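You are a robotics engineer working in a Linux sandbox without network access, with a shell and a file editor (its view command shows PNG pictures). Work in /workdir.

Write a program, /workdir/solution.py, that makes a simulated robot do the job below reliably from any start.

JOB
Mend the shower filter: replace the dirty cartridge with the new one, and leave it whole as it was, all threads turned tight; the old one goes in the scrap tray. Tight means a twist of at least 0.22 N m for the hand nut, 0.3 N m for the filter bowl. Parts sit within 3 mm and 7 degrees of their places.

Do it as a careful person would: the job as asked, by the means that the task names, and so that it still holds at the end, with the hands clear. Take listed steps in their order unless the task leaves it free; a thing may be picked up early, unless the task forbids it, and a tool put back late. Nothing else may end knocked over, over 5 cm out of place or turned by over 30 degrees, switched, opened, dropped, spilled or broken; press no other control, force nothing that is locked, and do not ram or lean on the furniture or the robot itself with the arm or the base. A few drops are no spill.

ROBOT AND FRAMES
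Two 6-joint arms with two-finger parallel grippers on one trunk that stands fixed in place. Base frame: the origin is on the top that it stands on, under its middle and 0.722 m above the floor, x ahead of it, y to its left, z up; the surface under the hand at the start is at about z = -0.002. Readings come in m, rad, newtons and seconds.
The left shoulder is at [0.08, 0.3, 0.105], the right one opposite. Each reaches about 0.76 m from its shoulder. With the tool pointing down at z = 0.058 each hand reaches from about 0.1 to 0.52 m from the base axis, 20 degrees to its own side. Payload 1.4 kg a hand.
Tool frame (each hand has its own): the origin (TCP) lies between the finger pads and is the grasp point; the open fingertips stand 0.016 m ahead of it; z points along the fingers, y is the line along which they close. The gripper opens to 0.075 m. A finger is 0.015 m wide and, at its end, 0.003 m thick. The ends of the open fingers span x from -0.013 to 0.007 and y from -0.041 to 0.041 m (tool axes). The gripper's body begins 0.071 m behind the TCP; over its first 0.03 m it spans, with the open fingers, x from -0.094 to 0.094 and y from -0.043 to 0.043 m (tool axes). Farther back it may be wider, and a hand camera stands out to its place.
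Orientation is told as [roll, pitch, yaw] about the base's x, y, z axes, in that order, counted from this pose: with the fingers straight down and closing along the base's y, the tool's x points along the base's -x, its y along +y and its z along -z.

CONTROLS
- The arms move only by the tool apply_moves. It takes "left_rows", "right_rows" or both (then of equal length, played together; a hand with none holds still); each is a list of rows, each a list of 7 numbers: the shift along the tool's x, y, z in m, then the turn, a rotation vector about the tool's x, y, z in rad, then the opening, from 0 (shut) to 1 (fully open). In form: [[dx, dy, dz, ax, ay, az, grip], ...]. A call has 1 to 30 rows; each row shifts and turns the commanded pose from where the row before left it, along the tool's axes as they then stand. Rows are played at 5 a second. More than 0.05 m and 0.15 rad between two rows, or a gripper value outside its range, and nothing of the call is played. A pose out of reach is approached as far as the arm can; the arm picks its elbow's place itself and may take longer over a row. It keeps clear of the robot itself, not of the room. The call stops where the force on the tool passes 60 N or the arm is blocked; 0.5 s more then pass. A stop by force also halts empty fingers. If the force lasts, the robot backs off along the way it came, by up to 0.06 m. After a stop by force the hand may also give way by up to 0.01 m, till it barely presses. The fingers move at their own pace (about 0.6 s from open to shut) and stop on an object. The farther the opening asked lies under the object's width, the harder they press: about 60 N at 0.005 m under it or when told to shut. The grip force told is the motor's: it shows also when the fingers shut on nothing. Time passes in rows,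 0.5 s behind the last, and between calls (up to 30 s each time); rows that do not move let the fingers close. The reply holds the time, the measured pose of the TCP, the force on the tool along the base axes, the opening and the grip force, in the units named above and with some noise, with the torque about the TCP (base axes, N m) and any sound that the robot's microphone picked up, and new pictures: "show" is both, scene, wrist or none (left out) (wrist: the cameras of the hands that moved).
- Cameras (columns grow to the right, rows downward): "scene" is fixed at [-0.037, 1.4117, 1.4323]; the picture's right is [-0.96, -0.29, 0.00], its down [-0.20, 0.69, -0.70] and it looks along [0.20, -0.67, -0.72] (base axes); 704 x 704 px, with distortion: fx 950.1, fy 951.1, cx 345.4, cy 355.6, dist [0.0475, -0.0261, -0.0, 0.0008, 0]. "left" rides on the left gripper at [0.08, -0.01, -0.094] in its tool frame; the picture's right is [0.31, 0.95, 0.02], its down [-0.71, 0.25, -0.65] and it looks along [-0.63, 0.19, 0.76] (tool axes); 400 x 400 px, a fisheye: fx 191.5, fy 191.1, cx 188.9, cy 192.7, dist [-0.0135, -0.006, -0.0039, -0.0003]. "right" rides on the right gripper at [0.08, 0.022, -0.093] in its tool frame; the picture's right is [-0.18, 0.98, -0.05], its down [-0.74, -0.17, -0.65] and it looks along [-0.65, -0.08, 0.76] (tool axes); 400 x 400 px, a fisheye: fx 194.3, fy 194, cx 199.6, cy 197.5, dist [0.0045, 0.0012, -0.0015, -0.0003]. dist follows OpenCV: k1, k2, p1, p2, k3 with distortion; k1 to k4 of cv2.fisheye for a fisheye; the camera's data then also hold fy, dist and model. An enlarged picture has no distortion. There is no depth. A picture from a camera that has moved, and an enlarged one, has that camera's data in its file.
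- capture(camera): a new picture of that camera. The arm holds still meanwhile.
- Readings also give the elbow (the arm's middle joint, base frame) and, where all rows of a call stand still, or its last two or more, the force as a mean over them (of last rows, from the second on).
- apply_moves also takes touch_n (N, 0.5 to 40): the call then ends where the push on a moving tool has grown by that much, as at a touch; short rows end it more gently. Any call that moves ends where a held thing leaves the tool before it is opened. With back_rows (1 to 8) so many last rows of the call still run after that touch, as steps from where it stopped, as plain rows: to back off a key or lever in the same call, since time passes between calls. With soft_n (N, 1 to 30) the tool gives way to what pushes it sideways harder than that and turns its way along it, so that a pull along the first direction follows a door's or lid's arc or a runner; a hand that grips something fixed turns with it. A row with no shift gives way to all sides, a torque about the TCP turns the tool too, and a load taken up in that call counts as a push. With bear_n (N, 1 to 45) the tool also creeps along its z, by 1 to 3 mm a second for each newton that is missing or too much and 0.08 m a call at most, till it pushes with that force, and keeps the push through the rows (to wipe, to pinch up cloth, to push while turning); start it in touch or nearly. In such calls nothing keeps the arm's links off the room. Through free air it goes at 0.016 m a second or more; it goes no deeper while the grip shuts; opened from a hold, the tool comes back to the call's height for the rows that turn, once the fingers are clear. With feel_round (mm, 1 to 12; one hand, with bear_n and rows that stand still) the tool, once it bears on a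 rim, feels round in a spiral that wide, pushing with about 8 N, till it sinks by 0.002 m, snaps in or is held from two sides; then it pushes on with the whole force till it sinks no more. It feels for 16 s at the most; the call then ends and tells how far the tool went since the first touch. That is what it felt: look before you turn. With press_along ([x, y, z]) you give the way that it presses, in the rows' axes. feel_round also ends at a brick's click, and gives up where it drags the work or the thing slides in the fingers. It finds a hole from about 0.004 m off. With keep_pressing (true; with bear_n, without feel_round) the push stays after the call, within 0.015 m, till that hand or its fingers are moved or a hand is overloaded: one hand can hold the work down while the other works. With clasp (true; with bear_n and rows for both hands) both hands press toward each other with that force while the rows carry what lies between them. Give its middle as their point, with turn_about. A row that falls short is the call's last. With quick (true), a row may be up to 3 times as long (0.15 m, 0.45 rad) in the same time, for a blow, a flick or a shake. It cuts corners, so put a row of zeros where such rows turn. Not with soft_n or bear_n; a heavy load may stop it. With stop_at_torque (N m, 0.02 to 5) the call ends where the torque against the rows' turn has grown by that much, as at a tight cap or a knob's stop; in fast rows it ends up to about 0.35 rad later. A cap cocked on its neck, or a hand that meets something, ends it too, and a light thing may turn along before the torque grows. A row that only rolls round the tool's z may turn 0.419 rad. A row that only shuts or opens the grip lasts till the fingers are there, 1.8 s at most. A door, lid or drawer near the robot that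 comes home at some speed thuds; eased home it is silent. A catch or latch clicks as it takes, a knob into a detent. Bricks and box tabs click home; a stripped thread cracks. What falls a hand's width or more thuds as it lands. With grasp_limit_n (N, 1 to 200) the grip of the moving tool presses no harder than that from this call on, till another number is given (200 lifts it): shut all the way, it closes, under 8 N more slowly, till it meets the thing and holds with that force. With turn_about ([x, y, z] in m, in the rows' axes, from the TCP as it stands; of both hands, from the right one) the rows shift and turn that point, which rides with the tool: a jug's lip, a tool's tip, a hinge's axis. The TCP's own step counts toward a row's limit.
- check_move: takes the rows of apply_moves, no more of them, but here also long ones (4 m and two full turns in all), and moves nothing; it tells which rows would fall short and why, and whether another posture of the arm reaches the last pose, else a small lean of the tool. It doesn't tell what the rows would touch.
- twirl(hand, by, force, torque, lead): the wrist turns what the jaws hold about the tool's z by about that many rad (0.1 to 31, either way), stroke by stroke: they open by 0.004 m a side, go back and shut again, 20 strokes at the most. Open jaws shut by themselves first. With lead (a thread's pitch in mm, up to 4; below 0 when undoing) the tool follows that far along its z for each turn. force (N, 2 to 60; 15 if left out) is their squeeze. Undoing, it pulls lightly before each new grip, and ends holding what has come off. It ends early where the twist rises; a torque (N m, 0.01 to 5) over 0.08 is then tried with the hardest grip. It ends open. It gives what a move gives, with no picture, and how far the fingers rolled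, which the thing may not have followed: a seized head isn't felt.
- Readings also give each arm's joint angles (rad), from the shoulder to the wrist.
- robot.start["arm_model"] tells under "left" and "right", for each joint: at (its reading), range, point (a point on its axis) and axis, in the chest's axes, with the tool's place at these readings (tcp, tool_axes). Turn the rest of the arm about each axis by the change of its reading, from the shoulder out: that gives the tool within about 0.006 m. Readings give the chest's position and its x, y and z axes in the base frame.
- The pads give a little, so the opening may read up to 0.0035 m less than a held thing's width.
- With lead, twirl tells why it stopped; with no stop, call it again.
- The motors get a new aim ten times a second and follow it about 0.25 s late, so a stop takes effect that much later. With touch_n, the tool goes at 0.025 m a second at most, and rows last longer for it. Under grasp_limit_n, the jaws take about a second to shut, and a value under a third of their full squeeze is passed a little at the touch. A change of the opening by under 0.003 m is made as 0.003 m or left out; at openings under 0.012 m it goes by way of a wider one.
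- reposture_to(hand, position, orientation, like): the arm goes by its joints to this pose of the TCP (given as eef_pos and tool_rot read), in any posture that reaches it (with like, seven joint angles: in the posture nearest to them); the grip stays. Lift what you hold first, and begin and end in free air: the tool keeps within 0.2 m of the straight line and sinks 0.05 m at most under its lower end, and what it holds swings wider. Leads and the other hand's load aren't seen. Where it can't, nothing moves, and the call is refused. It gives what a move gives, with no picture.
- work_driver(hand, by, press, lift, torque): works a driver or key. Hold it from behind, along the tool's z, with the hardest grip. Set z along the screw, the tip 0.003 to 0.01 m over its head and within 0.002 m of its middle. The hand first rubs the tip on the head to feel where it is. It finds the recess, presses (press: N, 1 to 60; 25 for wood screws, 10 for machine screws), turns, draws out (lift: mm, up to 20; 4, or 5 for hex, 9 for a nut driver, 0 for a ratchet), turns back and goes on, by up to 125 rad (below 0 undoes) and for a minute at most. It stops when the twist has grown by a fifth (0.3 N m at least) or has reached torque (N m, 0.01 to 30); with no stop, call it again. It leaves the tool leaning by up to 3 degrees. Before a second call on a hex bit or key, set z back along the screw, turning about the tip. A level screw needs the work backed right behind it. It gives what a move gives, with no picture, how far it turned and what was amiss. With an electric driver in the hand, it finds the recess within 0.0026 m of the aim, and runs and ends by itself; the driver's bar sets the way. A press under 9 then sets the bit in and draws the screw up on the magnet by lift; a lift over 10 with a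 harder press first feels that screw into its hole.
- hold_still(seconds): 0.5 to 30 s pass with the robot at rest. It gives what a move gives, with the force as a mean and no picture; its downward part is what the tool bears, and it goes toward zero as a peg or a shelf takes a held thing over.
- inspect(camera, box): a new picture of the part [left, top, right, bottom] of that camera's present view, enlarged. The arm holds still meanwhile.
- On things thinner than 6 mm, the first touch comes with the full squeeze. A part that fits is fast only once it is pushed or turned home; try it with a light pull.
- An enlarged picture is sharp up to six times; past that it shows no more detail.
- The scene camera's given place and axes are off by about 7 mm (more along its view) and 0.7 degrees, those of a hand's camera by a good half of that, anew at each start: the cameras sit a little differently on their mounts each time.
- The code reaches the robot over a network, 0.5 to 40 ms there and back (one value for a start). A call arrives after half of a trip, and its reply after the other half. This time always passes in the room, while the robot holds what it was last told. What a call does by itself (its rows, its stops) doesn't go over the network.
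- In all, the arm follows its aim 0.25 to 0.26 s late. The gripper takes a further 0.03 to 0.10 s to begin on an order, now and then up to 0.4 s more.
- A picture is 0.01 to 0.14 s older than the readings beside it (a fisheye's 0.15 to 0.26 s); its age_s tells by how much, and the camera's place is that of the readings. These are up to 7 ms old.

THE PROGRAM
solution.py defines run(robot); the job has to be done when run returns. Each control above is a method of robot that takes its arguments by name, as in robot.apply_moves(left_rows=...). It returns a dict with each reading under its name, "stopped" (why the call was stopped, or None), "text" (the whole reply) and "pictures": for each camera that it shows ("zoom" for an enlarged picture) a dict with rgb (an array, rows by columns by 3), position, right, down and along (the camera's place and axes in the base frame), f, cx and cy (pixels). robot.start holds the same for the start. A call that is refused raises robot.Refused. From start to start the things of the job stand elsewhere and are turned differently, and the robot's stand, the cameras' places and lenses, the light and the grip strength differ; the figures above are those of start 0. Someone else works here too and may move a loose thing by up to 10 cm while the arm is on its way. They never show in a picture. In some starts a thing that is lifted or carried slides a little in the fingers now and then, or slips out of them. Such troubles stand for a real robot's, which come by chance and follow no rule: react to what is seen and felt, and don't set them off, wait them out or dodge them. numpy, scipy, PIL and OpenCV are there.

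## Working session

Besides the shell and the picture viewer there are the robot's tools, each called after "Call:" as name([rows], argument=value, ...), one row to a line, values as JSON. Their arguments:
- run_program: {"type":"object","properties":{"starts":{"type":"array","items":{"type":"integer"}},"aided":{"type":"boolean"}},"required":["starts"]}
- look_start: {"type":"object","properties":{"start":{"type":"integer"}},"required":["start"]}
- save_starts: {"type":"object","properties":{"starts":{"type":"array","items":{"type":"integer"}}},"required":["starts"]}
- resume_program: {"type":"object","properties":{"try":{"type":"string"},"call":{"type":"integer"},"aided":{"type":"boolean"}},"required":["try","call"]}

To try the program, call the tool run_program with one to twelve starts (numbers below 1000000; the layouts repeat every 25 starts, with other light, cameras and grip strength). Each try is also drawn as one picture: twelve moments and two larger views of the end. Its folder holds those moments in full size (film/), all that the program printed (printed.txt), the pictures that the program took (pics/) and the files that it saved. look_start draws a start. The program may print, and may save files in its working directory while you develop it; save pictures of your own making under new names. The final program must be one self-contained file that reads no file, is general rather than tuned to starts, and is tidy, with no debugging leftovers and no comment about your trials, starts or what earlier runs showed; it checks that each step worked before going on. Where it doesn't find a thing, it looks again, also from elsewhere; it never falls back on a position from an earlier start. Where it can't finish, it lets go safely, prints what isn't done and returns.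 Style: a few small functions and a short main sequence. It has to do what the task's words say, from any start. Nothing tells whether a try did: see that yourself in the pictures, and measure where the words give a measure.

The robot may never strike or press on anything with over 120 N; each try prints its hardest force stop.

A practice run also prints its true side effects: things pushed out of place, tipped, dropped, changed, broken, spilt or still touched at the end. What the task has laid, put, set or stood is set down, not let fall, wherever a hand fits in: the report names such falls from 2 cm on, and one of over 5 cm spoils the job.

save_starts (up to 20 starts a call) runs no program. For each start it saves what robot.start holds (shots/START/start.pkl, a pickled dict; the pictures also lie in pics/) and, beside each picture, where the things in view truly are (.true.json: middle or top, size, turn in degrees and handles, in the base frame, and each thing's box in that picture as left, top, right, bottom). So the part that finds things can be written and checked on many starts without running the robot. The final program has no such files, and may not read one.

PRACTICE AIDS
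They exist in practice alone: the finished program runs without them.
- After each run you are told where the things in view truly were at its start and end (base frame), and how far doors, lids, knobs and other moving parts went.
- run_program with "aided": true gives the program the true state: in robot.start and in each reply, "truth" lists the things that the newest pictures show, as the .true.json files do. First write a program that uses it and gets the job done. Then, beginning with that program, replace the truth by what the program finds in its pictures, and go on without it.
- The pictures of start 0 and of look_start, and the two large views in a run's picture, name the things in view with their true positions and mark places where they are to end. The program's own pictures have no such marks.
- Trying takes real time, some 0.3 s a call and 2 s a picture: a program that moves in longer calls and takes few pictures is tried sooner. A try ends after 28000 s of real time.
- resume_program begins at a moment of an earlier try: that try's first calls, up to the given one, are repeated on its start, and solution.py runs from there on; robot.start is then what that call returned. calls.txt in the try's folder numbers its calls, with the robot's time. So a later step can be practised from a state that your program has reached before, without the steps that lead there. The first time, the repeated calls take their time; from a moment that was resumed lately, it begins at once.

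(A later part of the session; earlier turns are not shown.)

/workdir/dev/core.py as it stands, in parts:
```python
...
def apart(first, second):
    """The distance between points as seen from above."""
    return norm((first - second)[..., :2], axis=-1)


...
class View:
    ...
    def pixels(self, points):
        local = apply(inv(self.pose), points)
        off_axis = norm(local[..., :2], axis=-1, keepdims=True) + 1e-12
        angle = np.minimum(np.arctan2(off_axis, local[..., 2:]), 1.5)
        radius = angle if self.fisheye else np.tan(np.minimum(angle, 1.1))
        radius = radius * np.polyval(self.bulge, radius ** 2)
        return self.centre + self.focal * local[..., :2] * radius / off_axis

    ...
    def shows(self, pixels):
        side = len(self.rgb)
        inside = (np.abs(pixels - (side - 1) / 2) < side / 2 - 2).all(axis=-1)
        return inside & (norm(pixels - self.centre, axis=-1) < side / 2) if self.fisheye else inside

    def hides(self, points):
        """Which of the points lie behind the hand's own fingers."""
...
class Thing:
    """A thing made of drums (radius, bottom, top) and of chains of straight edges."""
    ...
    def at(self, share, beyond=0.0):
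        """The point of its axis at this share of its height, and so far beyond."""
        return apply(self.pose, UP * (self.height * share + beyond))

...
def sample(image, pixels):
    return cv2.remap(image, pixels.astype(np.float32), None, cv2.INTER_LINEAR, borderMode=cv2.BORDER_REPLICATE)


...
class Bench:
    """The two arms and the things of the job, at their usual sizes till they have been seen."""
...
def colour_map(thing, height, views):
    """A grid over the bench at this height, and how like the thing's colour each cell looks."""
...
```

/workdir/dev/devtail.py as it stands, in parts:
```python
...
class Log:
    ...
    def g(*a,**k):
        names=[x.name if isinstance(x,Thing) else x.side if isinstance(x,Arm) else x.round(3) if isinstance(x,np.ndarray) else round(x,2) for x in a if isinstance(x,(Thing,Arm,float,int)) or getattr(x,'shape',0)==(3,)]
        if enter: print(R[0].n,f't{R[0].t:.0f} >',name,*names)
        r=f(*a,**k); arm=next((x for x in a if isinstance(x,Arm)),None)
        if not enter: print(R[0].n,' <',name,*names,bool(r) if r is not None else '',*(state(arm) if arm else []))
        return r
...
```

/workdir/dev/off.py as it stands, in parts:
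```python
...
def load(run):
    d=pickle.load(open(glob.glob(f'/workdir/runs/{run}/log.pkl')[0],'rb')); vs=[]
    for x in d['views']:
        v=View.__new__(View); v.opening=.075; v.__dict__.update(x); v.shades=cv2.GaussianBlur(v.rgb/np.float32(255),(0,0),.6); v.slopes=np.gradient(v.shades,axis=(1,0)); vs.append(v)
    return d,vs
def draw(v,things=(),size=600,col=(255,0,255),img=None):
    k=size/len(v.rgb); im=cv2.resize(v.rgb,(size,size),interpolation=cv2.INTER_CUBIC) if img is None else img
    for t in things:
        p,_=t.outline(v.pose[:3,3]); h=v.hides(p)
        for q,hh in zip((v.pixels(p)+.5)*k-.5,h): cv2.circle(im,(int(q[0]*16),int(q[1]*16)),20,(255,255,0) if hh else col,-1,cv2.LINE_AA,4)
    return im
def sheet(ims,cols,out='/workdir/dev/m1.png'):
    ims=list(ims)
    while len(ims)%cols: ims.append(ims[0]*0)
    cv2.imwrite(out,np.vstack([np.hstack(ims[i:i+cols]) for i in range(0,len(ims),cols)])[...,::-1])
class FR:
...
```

Call:
run_program(starts=[100,105,109,114,103,107], aided=true)

```text
start 100: the program ran to its end; ended at 171 s after 110 calls; force stops 0; side effects: none; picture: runs/017_start100/film.png
truly, at the start (base frame, m): new cartridge middle [0.193, -0.244, 0.017], turned -16.0 degrees; spacer disc middle [0.321, 0.225, 0.08], turned -99.0 degrees; carbon block middle [0.321, 0.225, 0.099], turned -99.0 degrees; filter bowl middle [0.322, 0.225, 0.098], turned 88.0 degrees; dirty cartridge middle [0.321, 0.225, 0.058], turned -99.0 degrees; scrap tray top [0.333, 0.016, 0.013], turned 38.0 degrees; filter head middle [0.322, 0.225, 0.066], turned -101.0 degrees; folded yellow t-shirt middle [0.521, -0.239, 0.034], turned 81.0 degrees; blue dish middle [0.43, -0.41, 0.006], turned 72.0 degrees; folded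 red t-shirt middle [0.512, -0.23, 0.013], turned 78.0 degrees; linen tray middle [0.515, -0.235, 0.004], turned 79.0 degrees; cedar block middle [0.527, 0.19, 0.009], turned 69.0 degrees; service board middle [0.308, 0.153, 0.007], turned -101.0 degrees; filter leaflet middle [0.617, 0.476, 0.13], turned -105.0 degrees; scrap tray middle [0.333, 0.016, 0.019], turned 38.0 degrees; teal t-shirt middle [0.542, 0.022, 0.03], its own corners (two of the hem, then the upper outer ends) [[0.62, 0.017, -0.001], [0.558, 0.011, -0.001], [0.536, 0.115, -0.001], [0.593, -0.059, -0.001]], the middle of its top edge [0.471, 0.072, 0.004], 20% lying open
truly, at the end (base frame, m): new cartridge middle [0.193, -0.244, 0.017], turned -16.0 degrees; spacer disc middle [0.321, 0.225, 0.08], turned -99.0 degrees; carbon block middle [0.321, 0.225, 0.099], turned -99.0 degrees; hand nut middle [0.322, 0.225, 0.119], turned -101.0 degrees; filter bowl middle [0.322, 0.225, 0.098], turned 88.0 degrees; dirty cartridge middle [0.321, 0.225, 0.058], turned -99.0 degrees; scrap tray top [0.333, 0.016, 0.013], turned 38.0 degrees; scrap tray middle [0.333, 0.016, 0.019], turned 38.0 degrees; folded red t-shirt middle [0.512, -0.23, 0.013], turned 78.0 degrees; folded yellow t-shirt middle [0.521, -0.239, 0.034], turned 81.0 degrees; linen tray middle [0.515, -0.235, 0.004], turned 79.0 degrees; blue dish middle [0.43, -0.41, 0.006], turned 72.0 degrees; teal t-shirt middle [0.542, 0.022, 0.03], its own corners (two of the hem, then the upper outer ends) [[0.62, 0.017, -0.001], [0.558, 0.011, -0.001], [0.536, 0.115, -0.001], [0.593, -0.059, -0.001]], the middle of its top edge [0.471, 0.072, 0.004], 20% lying open; filter head middle [0.322, 0.225, 0.066], turned -101.0 degrees; service board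 middle [0.308, 0.153, 0.007], turned -101.0 degrees

start 105: the program ran to its end; ended at 162 s after 108 calls; force stops 0; side effects: none; picture: runs/017_start105/film.png
truly, at the start (base frame, m): new cartridge middle [0.142, -0.114, 0.019], turned 77.0 degrees; spacer disc middle [0.36, 0.169, 0.085], turned -101.0 degrees; carbon block middle [0.36, 0.169, 0.105], turned -101.0 degrees; hand nut middle [0.36, 0.169, 0.128], turned 52.0 degrees; filter bowl middle [0.36, 0.169, 0.105], turned -105.0 degrees; dirty cartridge middle [0.36, 0.169, 0.062], turned -101.0 degrees; scrap tray top [0.4, -0.001, 0.015], turned -98.0 degrees; filter head middle [0.36, 0.169, 0.07], turned -101.0 degrees; folded yellow t-shirt middle [0.551, -0.31, 0.035], turned 80.0 degrees; folded red t-shirt middle [0.542, -0.301, 0.014], turned 77.0 degrees; linen tray middle [0.545, -0.306, 0.005], turned 79.0 degrees; cedar block middle [0.544, 0.158, 0.022], turned 82.0 degrees; blue dish middle [0.482, -0.471, 0.008], turned 79.0 degrees; service board middle [0.345, 0.093, 0.008], turned -101.0 degrees; filter leaflet middle [0.666, 0.398, 0.131], turned -102.0 degrees; scrap tray middle [0.4, -0.001, 0.022], turned -98.0 degrees
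truly, at the end (base frame, m): new cartridge middle [0.142, -0.114, 0.019], turned 77.0 degrees; spacer disc middle [0.36, 0.169, 0.085], turned -101.0 degrees; carbon block middle [0.36, 0.169, 0.105], turned -101.0 degrees; hand nut middle [0.36, 0.169, 0.128], turned 52.0 degrees; filter bowl middle [0.36, 0.169, 0.105], turned -105.0 degrees; dirty cartridge middle [0.36, 0.169, 0.062], turned -101.0 degrees; scrap tray top [0.4, -0.001, 0.015], turned -98.0 degrees; scrap tray middle [0.4, -0.001, 0.022], turned -98.0 degrees; service board middle [0.345, 0.093, 0.008], turned -101.0 degrees; filter head middle [0.36, 0.169, 0.07], turned -101.0 degrees; blue dish middle [0.482, -0.471, 0.008], turned 79.0 degrees; red tape gun middle [0.203, -0.17, -0.334], turned -11.0 degrees; teal t-shirt middle [0.574, -0.049, 0.031], its own corners (two of the hem, then the upper outer ends) [[0.652, -0.055, 0.0], [0.59, -0.06, 0.0], [0.569, 0.044, 0.0], [0.624, -0.131, 0.0]], the middle of its top edge [0.503, 0.001, 0.005], 20% lying open; folded yellow t-shirt middle [0.551, -0.31, 0.035], turned 80.0 degrees

start 109: the program ran to its end; ended at 196 s after 120 calls; force stops 0; side effects: none; picture: runs/017_start109/film.png
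truly, at the start (base frame, m): new cartridge middle [0.227, -0.202, 0.024], turned -71.0 degrees; spacer disc middle [0.35, 0.233, 0.084], turned -82.0 degrees; carbon block middle [0.348, 0.231, 0.104], turned -79.0 degrees; filter bowl middle [0.349, 0.232, 0.102], turned 83.0 degrees; dirty cartridge middle [0.353, 0.234, 0.062], turned -77.0 degrees; scrap tray top [0.367, 0.062, 0.01], turned -4.0 degrees; filter head middle [0.353, 0.234, 0.07], turned -66.0 degrees; blue dish middle [0.437, -0.388, 0.004], turned 88.0 degrees; folded yellow t-shirt middle [0.539, -0.231, 0.031], turned 83.0 degrees; cedar block middle [0.515, 0.235, 0.006], turned 102.0 degrees; folded red t-shirt middle [0.529, -0.222, 0.01], turned 81.0 degrees; linen tray middle [0.532, -0.227, 0.001], turned 82.0 degrees; service board middle [0.308, 0.147, 0.004], turned -98.0 degrees; scrap tray middle [0.367, 0.062, 0.017], turned -4.0 degrees; filter leaflet middle [0.613, 0.482, 0.128], turned -96.0 degrees; teal t-shirt middle [0.548, 0.03, 0.027], its own corners (two of the hem, then the upper outer ends) [[0.626, 0.029, -0.003], [0.564, 0.02, -0.004], [0.537, 0.124, -0.004], [0.602, -0.048, -0.004]], the middle of its top edge [0.474, 0.077, 0.001], 20% lying open
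truly, at the end (base frame, m): new cartridge middle [0.227, -0.202, 0.024], turned -71.0 degrees; spacer disc middle [0.35, 0.233, 0.084], turned -82.0 degrees; carbon block middle [0.348, 0.231, 0.104], turned -79.0 degrees; filter bowl middle [0.349, 0.232, 0.102], turned 83.0 degrees; dirty cartridge middle [0.353, 0.234, 0.062], turned -77.0 degrees; scrap tray top [0.367, 0.062, 0.01], turned -4.0 degrees; service board middle [0.308, 0.147, 0.004], turned -98.0 degrees; filter head middle [0.353, 0.234, 0.07], turned -66.0 degrees; scrap tray middle [0.367, 0.062, 0.017], turned -4.0 degrees; cedar block middle [0.515, 0.235, 0.006], turned 102.0 degrees; blue dish middle [0.437, -0.388, 0.004], turned 88.0 degrees; teal t-shirt middle [0.548, 0.03, 0.027], its own corners (two of the hem, then the upper outer ends) [[0.626, 0.029, -0.003], [0.564, 0.02, -0.004], [0.537, 0.124, -0.004], [0.602, -0.048, -0.004]], the middle of its top edge [0.474, 0.077, 0.001], 20% lying open

start 114: the program ran to its end; ended at 174 s after 111 calls; force stops 0; side effects: none; picture: runs/017_start114/film.png
truly, at the start (base frame, m): new cartridge middle [0.225, -0.205, 0.022], turned -110.0 degrees; spacer disc middle [0.305, 0.265, 0.083], turned -98.0 degrees; carbon block middle [0.305, 0.267, 0.102], turned -98.0 degrees; hand nut middle [0.304, 0.269, 0.124], turned 15.0 degrees; filter bowl middle [0.304, 0.267, 0.1], turned -36.0 degrees; dirty cartridge middle [0.304, 0.264, 0.061], turned -99.0 degrees; scrap tray top [0.295, 0.051, 0.013], turned -113.0 degrees; filter head middle [0.304, 0.264, 0.068], turned -94.0 degrees; blue dish middle [0.5, -0.366, 0.006], turned 87.0 degrees; service board middle [0.3, 0.187, 0.006], turned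 -94.0 degrees; cedar block middle [0.553, 0.239, 0.008], turned 46.0 degrees; folded yellow t-shirt middle [0.56, -0.191, 0.033], turned 87.0 degrees; folded red t-shirt middle [0.55, -0.183, 0.012], turned 84.0 degrees; linen tray middle [0.553, -0.187, 0.003], turned 85.0 degrees; scrap tray middle [0.295, 0.051, 0.02], turned -113.0 degrees; teal t-shirt middle [0.553, 0.07, 0.029], its own corners (two of the hem, then the upper outer ends) [[0.631, 0.074, -0.001], [0.57, 0.061, -0.001], [0.537, 0.163, -0.002], [0.612, -0.005, -0.002]], the middle of its top edge [0.477, 0.112, 0.003], 20% lying open
truly, at the end (base frame, m): new cartridge middle [0.225, -0.205, 0.022], turned -110.0 degrees; spacer disc middle [0.305, 0.265, 0.083], turned -98.0 degrees; carbon block middle [0.305, 0.267, 0.102], turned -98.0 degrees; hand nut middle [0.304, 0.269, 0.124], turned 15.0 degrees; filter bowl middle [0.304, 0.267, 0.1], turned -36.0 degrees; dirty cartridge middle [0.304, 0.264, 0.061], turned -99.0 degrees; scrap tray top [0.295, 0.051, 0.013], turned -113.0 degrees; scrap tray middle [0.295, 0.051, 0.02], turned -113.0 degrees; blue dish middle [0.5, -0.366, 0.006], turned 87.0 degrees; filter head middle [0.304, 0.264, 0.068], turned -94.0 degrees; folded red t-shirt middle [0.55, -0.183, 0.012], turned 84.0 degrees; folded yellow t-shirt middle [0.56, -0.191, 0.033], turned 87.0 degrees; linen tray middle [0.553, -0.187, 0.003], turned 85.0 degrees; service board middle [0.3, 0.187, 0.006], turned -94.0 degrees; teal t-shirt middle [0.553, 0.07, 0.029], its own corners (two of the hem, then the upper outer ends) [[0.631, 0.074, -0.001], [0.57, 0.061, -0.001], [0.537, 0.163, -0.002], [0.612, -0.005, -0.002]], the middle of its top edge [0.477, 0.112, 0.003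], 20% lying open; filter leaflet middle [0.58, 0.53, 0.13], turned -95.0 degrees

start 103: the program ran to its end; ended at 170 s after 111 calls; force stops 0; side effects: none; picture: runs/017_start103/film.png
truly, at the start (base frame, m): new cartridge middle [0.341, -0.523, 0.021], turned -95.0 degrees; spacer disc middle [0.277, -0.136, 0.078], turned -81.0 degrees; carbon block middle [0.277, -0.136, 0.099], turned -81.0 degrees; filter bowl middle [0.277, -0.136, 0.096], turned -81.0 degrees; dirty cartridge middle [0.277, -0.136, 0.055], turned -81.0 degrees; scrap tray top [0.354, -0.35, 0.006], turned -64.0 degrees; scrap tray middle [0.354, -0.35, 0.013], turned -64.0 degrees; service board middle [0.29, -0.214, 0.0], turned -81.0 degrees; teal t-shirt middle [0.554, -0.268, 0.023], its own corners (two of the hem, then the upper outer ends) [[0.629, -0.246, -0.008], [0.573, -0.273, -0.008], [0.517, -0.182, -0.008], [0.629, -0.327, -0.008]], the middle of its top edge [0.47, -0.245, -0.003], 20% lying open; filter leaflet middle [0.483, 0.182, 0.123], turned -82.0 degrees; filter head middle [0.277, -0.136, 0.063], turned -81.0 degrees; cedar block middle [0.575, -0.072, 0.001], turned 142.0 degrees; folded red t-shirt middle [0.607, -0.511, 0.014], turned 99.0 degrees; folded yellow t-shirt middle [0.633, -0.516, 0.041], turned 101.0 degrees; linen tray middle [0.615, -0.519, -0.003], turned 99.0 degrees
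truly, at the end (base frame, m): new cartridge middle [0.341, -0.523, 0.021], turned -95.0 degrees; spacer disc middle [0.277, -0.136, 0.078], turned -81.0 degrees; carbon block middle [0.277, -0.136, 0.099], turned -81.0 degrees; filter bowl middle [0.277, -0.136, 0.096], turned -81.0 degrees; dirty cartridge middle [0.277, -0.136, 0.055], turned -81.0 degrees; scrap tray top [0.354, -0.35, 0.006], turned -64.0 degrees; scrap tray middle [0.354, -0.35, 0.013], turned -64.0 degrees; folded red t-shirt middle [0.607, -0.511, 0.014], turned 99.0 degrees; linen tray middle [0.615, -0.519, -0.003], turned 99.0 degrees; folded yellow t-shirt middle [0.633, -0.516, 0.041], turned 101.0 degrees; service board middle [0.29, -0.214, 0.0], turned -81.0 degrees; teal t-shirt middle [0.554, -0.268, 0.023], its own corners (two of the hem, then the upper outer ends) [[0.629, -0.246, -0.008], [0.573, -0.273, -0.008], [0.517, -0.182, -0.008], [0.629, -0.327, -0.008]], the middle of its top edge [0.47, -0.245, -0.003], 20% lying open; blue dish middle [0.661, -0.699, 0.0], turned 89.0 degrees; filter head middle [0.277, -0.136, 0.063], turned -81.0 degrees; filter leaflet middle [0.483, 0.182, 0.123], turned -82.0 degrees; red tape gun middle [0.248, -0.51, -0.342], turned 9.0 degrees

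start 107: the program ran to its end; ended at 170 s after 110 calls; force stops 0; side effects: none; picture: runs/017_start107/film.png
truly, at the start (base frame, m): new cartridge middle [0.208, -0.228, 0.024], turned -79.0 degrees; spacer disc middle [0.333, 0.208, 0.078], turned -104.0 degrees; carbon block middle [0.333, 0.208, 0.097], turned -104.0 degrees; filter bowl middle [0.333, 0.208, 0.096], turned 167.0 degrees; dirty cartridge middle [0.333, 0.208, 0.056], turned -104.0 degrees; scrap tray top [0.33, 0.073, 0.01], turned 75.0 degrees; folded yellow t-shirt middle [0.505, -0.276, 0.036], turned 78.0 degrees; filter head middle [0.333, 0.208, 0.063], turned -104.0 degrees; folded red t-shirt middle [0.495, -0.266, 0.013], turned 75.0 degrees; linen tray middle [0.498, -0.271, 0.0], turned 76.0 degrees; blue dish middle [0.407, -0.427, 0.004], turned 77.0 degrees; service board middle [0.316, 0.135, 0.003], turned -104.0 degrees; scrap tray middle [0.33, 0.073, 0.017], turned 75.0 degrees; cedar block middle [0.562, 0.135, 0.005], turned 131.0 degrees; filter leaflet middle [0.625, 0.433, 0.127], turned -105.0 degrees; teal t-shirt middle [0.538, -0.016, 0.027], its own corners (two of the hem, then the upper outer ends) [[0.616, -0.025, -0.004], [0.554, -0.028, -0.004], [0.537, 0.078, -0.004], [0.585, -0.099, -0.004]], the middle of its top edge [0.47, 0.037, 0.001], 20% lying open
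truly, at the end (base frame, m): new cartridge middle [0.208, -0.228, 0.024], turned -79.0 degrees; spacer disc middle [0.333, 0.208, 0.078], turned -104.0 degrees; carbon block middle [0.333, 0.208, 0.097], turned -104.0 degrees; hand nut middle [0.333, 0.208, 0.119], turned -38.0 degrees; filter bowl middle [0.333, 0.208, 0.096], turned 167.0 degrees; dirty cartridge middle [0.333, 0.208, 0.056], turned -104.0 degrees; scrap tray top [0.33, 0.073, 0.01], turned 75.0 degrees; folded red t-shirt middle [0.495, -0.266, 0.013], turned 75.0 degrees; folded yellow t-shirt middle [0.505, -0.276, 0.036], turned 78.0 degrees; linen tray middle [0.498, -0.271, 0.0], turned 76.0 degrees; blue dish middle [0.407, -0.427, 0.004], turned 77.0 degrees; scrap tray middle [0.33, 0.073, 0.017], turned 75.0 degrees; service board middle [0.316, 0.135, 0.003], turned -104.0 degrees; teal t-shirt middle [0.538, -0.016, 0.027], its own corners (two of the hem, then the upper outer ends) [[0.616, -0.025, -0.004], [0.554, -0.028, -0.004], [0.537, 0.078, -0.004], [0.585, -0.099, -0.004]], the middle of its top edge [0.47, 0.037, 0.001], 20% lying open; filter head middle [0.333, 0.208, 0.063], turned -104.0 degrees
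```

```bash
cd /workdir; for d in runs/017*; do echo == $d; grep -v -E "survey|find_mount|CHECK" $d/out.txt | cut -c1-170; done
```

```text
== runs/017_start100
80    fit find_filter filter bowl 0.47 at [328.7 229.   94.7] d [ 4.7 -3.  -3.3] tilt [-0.7 -0.1] s0.981 err [ 6.7  4.  -3.3] 0
89    fit best1 filter bowl 0.52 at [328.4 229.5  95.4] d [-0.3  0.6  0.7] tilt [-0.3  0.3] s0.980 err [ 6.4  4.5 -2.6] 0
89    fit best5 mat 0.67 at [365.1 414.2   6.1] d [ 5.1 -1.8 -1.3] tilt [-0.3  0.4] s0.969
90    fit best1 mat 0.69 at [364.6 414.1   6.7] d [-0.4 -0.1  0.6] tilt [-0.4  0.3] s0.965
90 t128 > find_tray
99  < see_tray scrap tray True
99 t145 > locate new cartridge
110    fit best1 new cartridge 0.28 at [ 169.4 -243.4   23.4] d [ 1.4  4.6 -0.9] tilt [-0.8  0.5] s0.981 err [-23.6   0.6   6.4] 90
110    fit best13 new cartridge 0.71 at [ 168.7 -246.5   20.2] d [-0.7 -3.2 -3.1] tilt [ 86.3 -23.4] s0.980 err [-24.3  -2.5   3.2] 90
tray [0.3378 0.0203 0.0067] ([0.333, 0.016, 0.019], 38.0, 0)
real time 193 cpu 16 sim 170.9
== runs/017_start103
80    fit find_filter filter bowl 0.46 at [ 266.9 -133.2   96.4] d [ 2.9 -1.2 -1.6] tilt [0.4 0.6] s1.037 err [-10.1   2.8   0.4] 0
92    fit best1 filter bowl 0.54 at [ 266.6 -133.1   96.9] d [-0.3  0.1  0.6] tilt [0.3 0.5] s1.048 err [-10.4   2.9   0.9] 0
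92    fit best5 mat 0.71 at [230.8  64.8   7.5] d [-1.2  0.8  2.5] tilt [-0.5  0.4] s1.045
93    fit best1 mat 0.54 at [228.3  66.3   2.8] d [-2.5  1.5 -4.8] tilt [-0.6  0.5] s1.044
93 t140 > find_tray
102  < see_tray scrap tray True
102 t156 > locate new cartridge
111    fit best1 new cartridge 0.16 at [ 339.8 -534.2   22.3] d [-0.2 -2.2  0.7] tilt [0.5 0.8] s1.048 err [ -1.2 -11.2   1.3] 0
111    fit best13 new cartridge 0.60 at [ 332.  -519.    21.4] d [-7.8 15.2 -0.9] tilt [-0.1  0.6] s1.049 err [-9.   4.   0.4] 0
tray [ 0.3432 -0.3464  0.0028] ([0.354, -0.35, 0.013], -64.0, 0)
real time 182 cpu 16 sim 170.3
== runs/017_start105
80    fit find_filter filter bowl 0.49 at [371.1 163.7 100.8] d [-0.9 -0.3  2.8] tilt [-0.6  0.3] s1.026 err [11.1 -5.3 -4.2] 0
89    fit best1 filter bowl 0.56 at [370.7 164.  102. ] d [-0.4  0.4  1.2] tilt [-0.3  0.3] s1.026 err [10.7 -5.  -3. ] 0
89    fit best5 mat 0.68 at [405.4 362.6   7. ] d [ 5.4  2.6 -4.4] tilt [-0.3  0.3] s1.016
90    fit best1 mat 0.71 at [412.2 360.7   7.6] d [ 6.8 -1.9  0.7] tilt [-0.1  0.3] s1.011
90 t130 > find_tray
99  < see_tray scrap tray True
99 t148 > locate new cartridge
108    fit best1 new cartridge 0.25 at [ 146.6 -118.4   24.1] d [-5.4  1.6 -2. ] tilt [-0.2 -0.1] s1.025 err [ 4.6 -4.4  5.1] 90
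108    fit best13 new cartridge 0.72 at [ 150.3 -117.7   20.8] d [ 3.6  0.7 -3.3] tilt [-20.2 -87.5] s1.023 err [ 8.3 -3.7  1.8] 90
tray [ 0.4106 -0.0081  0.0076] ([0.4, -0.001, 0.022], -98.0, 0)
real time 187 cpu 17 sim 162.2
== runs/017_start107
80    fit find_filter filter bowl 0.49 at [324.2 203.9  95.7] d [ 8.2 -4.1 -2.3] tilt [-0.3  0.4] s0.990 err [-8.8 -4.1 -0.3] 0
89    fit best1 filter bowl 0.54 at [323.6 203.9  96.9] d [-0.5  0.   1.2] tilt [-0.2  0.6] s0.988 err [-9.4 -4.1  0.9] 0
89    fit best5 mat 0.66 at [366.2 389.6   4.2] d [ 6.2  1.6 -4.2] tilt [-0.2  1. ] s0.976
90    fit best1 mat 0.69 at [370.6 392.1   6.5] d [4.4 2.4 2.2] tilt [0.1 0.7] s0.973
90 t127 > find_tray
99  < see_tray scrap tray True
99 t144 > locate new cartridge
110    fit best1 new cartridge 0.11 at [ 199.8 -227.8   24.6] d [-0.2  0.2  0.3] tilt [-0.3 -0.4] s0.988 err [-8.2  0.2  0.6] 0
110    fit best13 new cartridge 0.72 at [ 216.7 -227.7   23.6] d [16.9  0.1 -1. ] tilt [-0.6  1.2] s0.990 err [ 8.7  0.3 -0.4] 0
tray [0.3199 0.0675 0.0065] ([0.33, 0.073, 0.017], 75.0, 0)
real time 187 cpu 17 sim 169.6
== runs/017_start109
80    fit find_filter filter bowl 0.45 at [347.3 223.5  99. ] d [ 7.3 -0.5  1. ] tilt [ 4.9 -3.9] s1.009 err [-1.7 -8.5 -3. ] 8
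89    fit best1 filter bowl 0.49 at [349.1 223.2 101.1] d [ 1.8 -0.3  2.1] tilt [ 4.3 -6.1] s1.000 err [ 0.1 -8.8 -0.9] 8
89    fit best5 mat 0.65 at [344.8 405.2   5.3] d [ 8.8  1.2 -7.2] tilt [0.3 0.3] s0.997
90    fit best1 mat 0.65 at [344.9 405.2   5.4] d [0.  0.  0.1] tilt [0.3 0.3] s0.996
90 t131 > find_tray
99  < see_tray scrap tray True
99 t148 > locate new cartridge
110    fit best1 new cartridge 0.10 at [ 223.1 -226.3   24.1] d [-0.9  1.7  0.7] tilt [-0.1 -0.3] s1.000 err [ -3.9 -24.3   0.1] 0
110    fit best13 new cartridge 0.16 at [ 225.5 -215.9   22.8] d [ 2.5 10.4 -1.3] tilt [-85.2  11.9] s0.999 err [ -1.5 -13.9  -1.2] 0
120    fit best1 new cartridge 0.17 at [219.8 182.   24.1] d [ 3.8 -2.   0.7] tilt [-0.1  0.6] s1.000 err [ -7.2 384.    0.1] 0
120    fit best13 new cartridge 0.34 at [220.1 182.5  24.5] d [0.4 0.5 0.4] tilt [ -15.6 -106.7] s1.000 err [ -6.9 384.5   0.5] 0
tray [0.364  0.052  0.0054] ([0.367, 0.062, 0.017], -4.0, 0)
real time 216 cpu 19 sim 196.2
== runs/017_start114
80    fit find_filter filter bowl 0.47 at [291.4 268.7  99.8] d [ 3.4 -3.3  1.8] tilt [-5.   1.7] s1.001 err [-12.6   1.7  -0.2] 5
90    fit best1 filter bowl 0.55 at [291.7 268.8 102.7] d [0.3 0.1 3. ] tilt [-5.1  0.7] s0.983 err [-12.3   1.8   2.7] 5
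90    fit best5 mat 0.66 at [300.2 457.1   9.8] d [-3.8  9.1 -5.1] tilt [-0.5  0.5] s0.979
91    fit best1 mat 0.67 at [300.2 457.1   9.9] d [-0.   0.   0.1] tilt [-0.5  0.6] s0.979
91 t132 > find_tray
100  < see_tray scrap tray True
100 t149 > locate new cartridge
111    fit best1 new cartridge 0.29 at [ 221.7 -210.7   26.5] d [ 1.7  1.3 -1.1] tilt [-0.2 -0.5] s0.983 err [-3.3 -5.7  4.5] 25
111    fit best13 new cartridge 0.37 at [ 221.8 -210.2   27. ] d [0.1 0.5 0.5] tilt [ 9.  -2.2] s0.983 err [-3.2 -5.2  5. ] 25
tray [0.2823 0.0513 0.0099] ([0.295, 0.051, 0.02], -113.0, 0)
real time 189 cpu 17 sim 174.0
```

```bash
cd /workdir/dev; cat >> off.py <<'E'
def fits(d,name=None,who=None): return [(n,w,Thing(**b),Thing(**a),vi,args,k,sh) for n,w,b,a,vi,args,k,sh in d['fits'] if (name is None or name in b['name']) and (who is None or w==who)]
E
cat > v10.py <<'E'
from off import *
ims=[]
for r in (100,105,109,114,103,107):
    d,vs=load(f'017_start{r}'); b=Bench(FR(d['log'][0][2]))
    f=fits(d,'new'); g=f[0][2]; c=g.at(.5)
    P,like=colour_map(b.new,c[2],vs[:19]); i,j=np.unravel_index(apart(P,c).argmin(),like.shape)
    a=np.arange(.06,-.06,-.001); X,Y=np.meshgrid(a,a,indexing='ij'); Q=np.dstack([X,Y,X*0])+c; cs=[]
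    for v in vs[:19]:
        px=v.pixels(Q); s=sample(v.shades,px); s[~(v.shows(px)&~v.hides(Q.reshape(-1,3)).reshape(X.shape))]=np.nan; cs.append(s)
    L=np.pad(like,15)[i:i+31,j:j+31][::-1,::-1]
    ims+=[cv2.resize((np.nan_to_num(np.nanmean(cs,0))*255).astype(np.uint8),(260,260)),cv2.resize((np.dstack([L]*3)*255).astype(np.uint8),(260,260),interpolation=0)]
    best=max(f[:28],key=lambda x:x[-1]*(x[5][0]<.003))
    ims+=[draw(vs[k],[best[3]],260) for k in f[0][4]]
sheet(ims,5)
E
python3 v10.py 2>&1 | grep -v -i -E "warn|nanmean"
```

```text
(no output)
```

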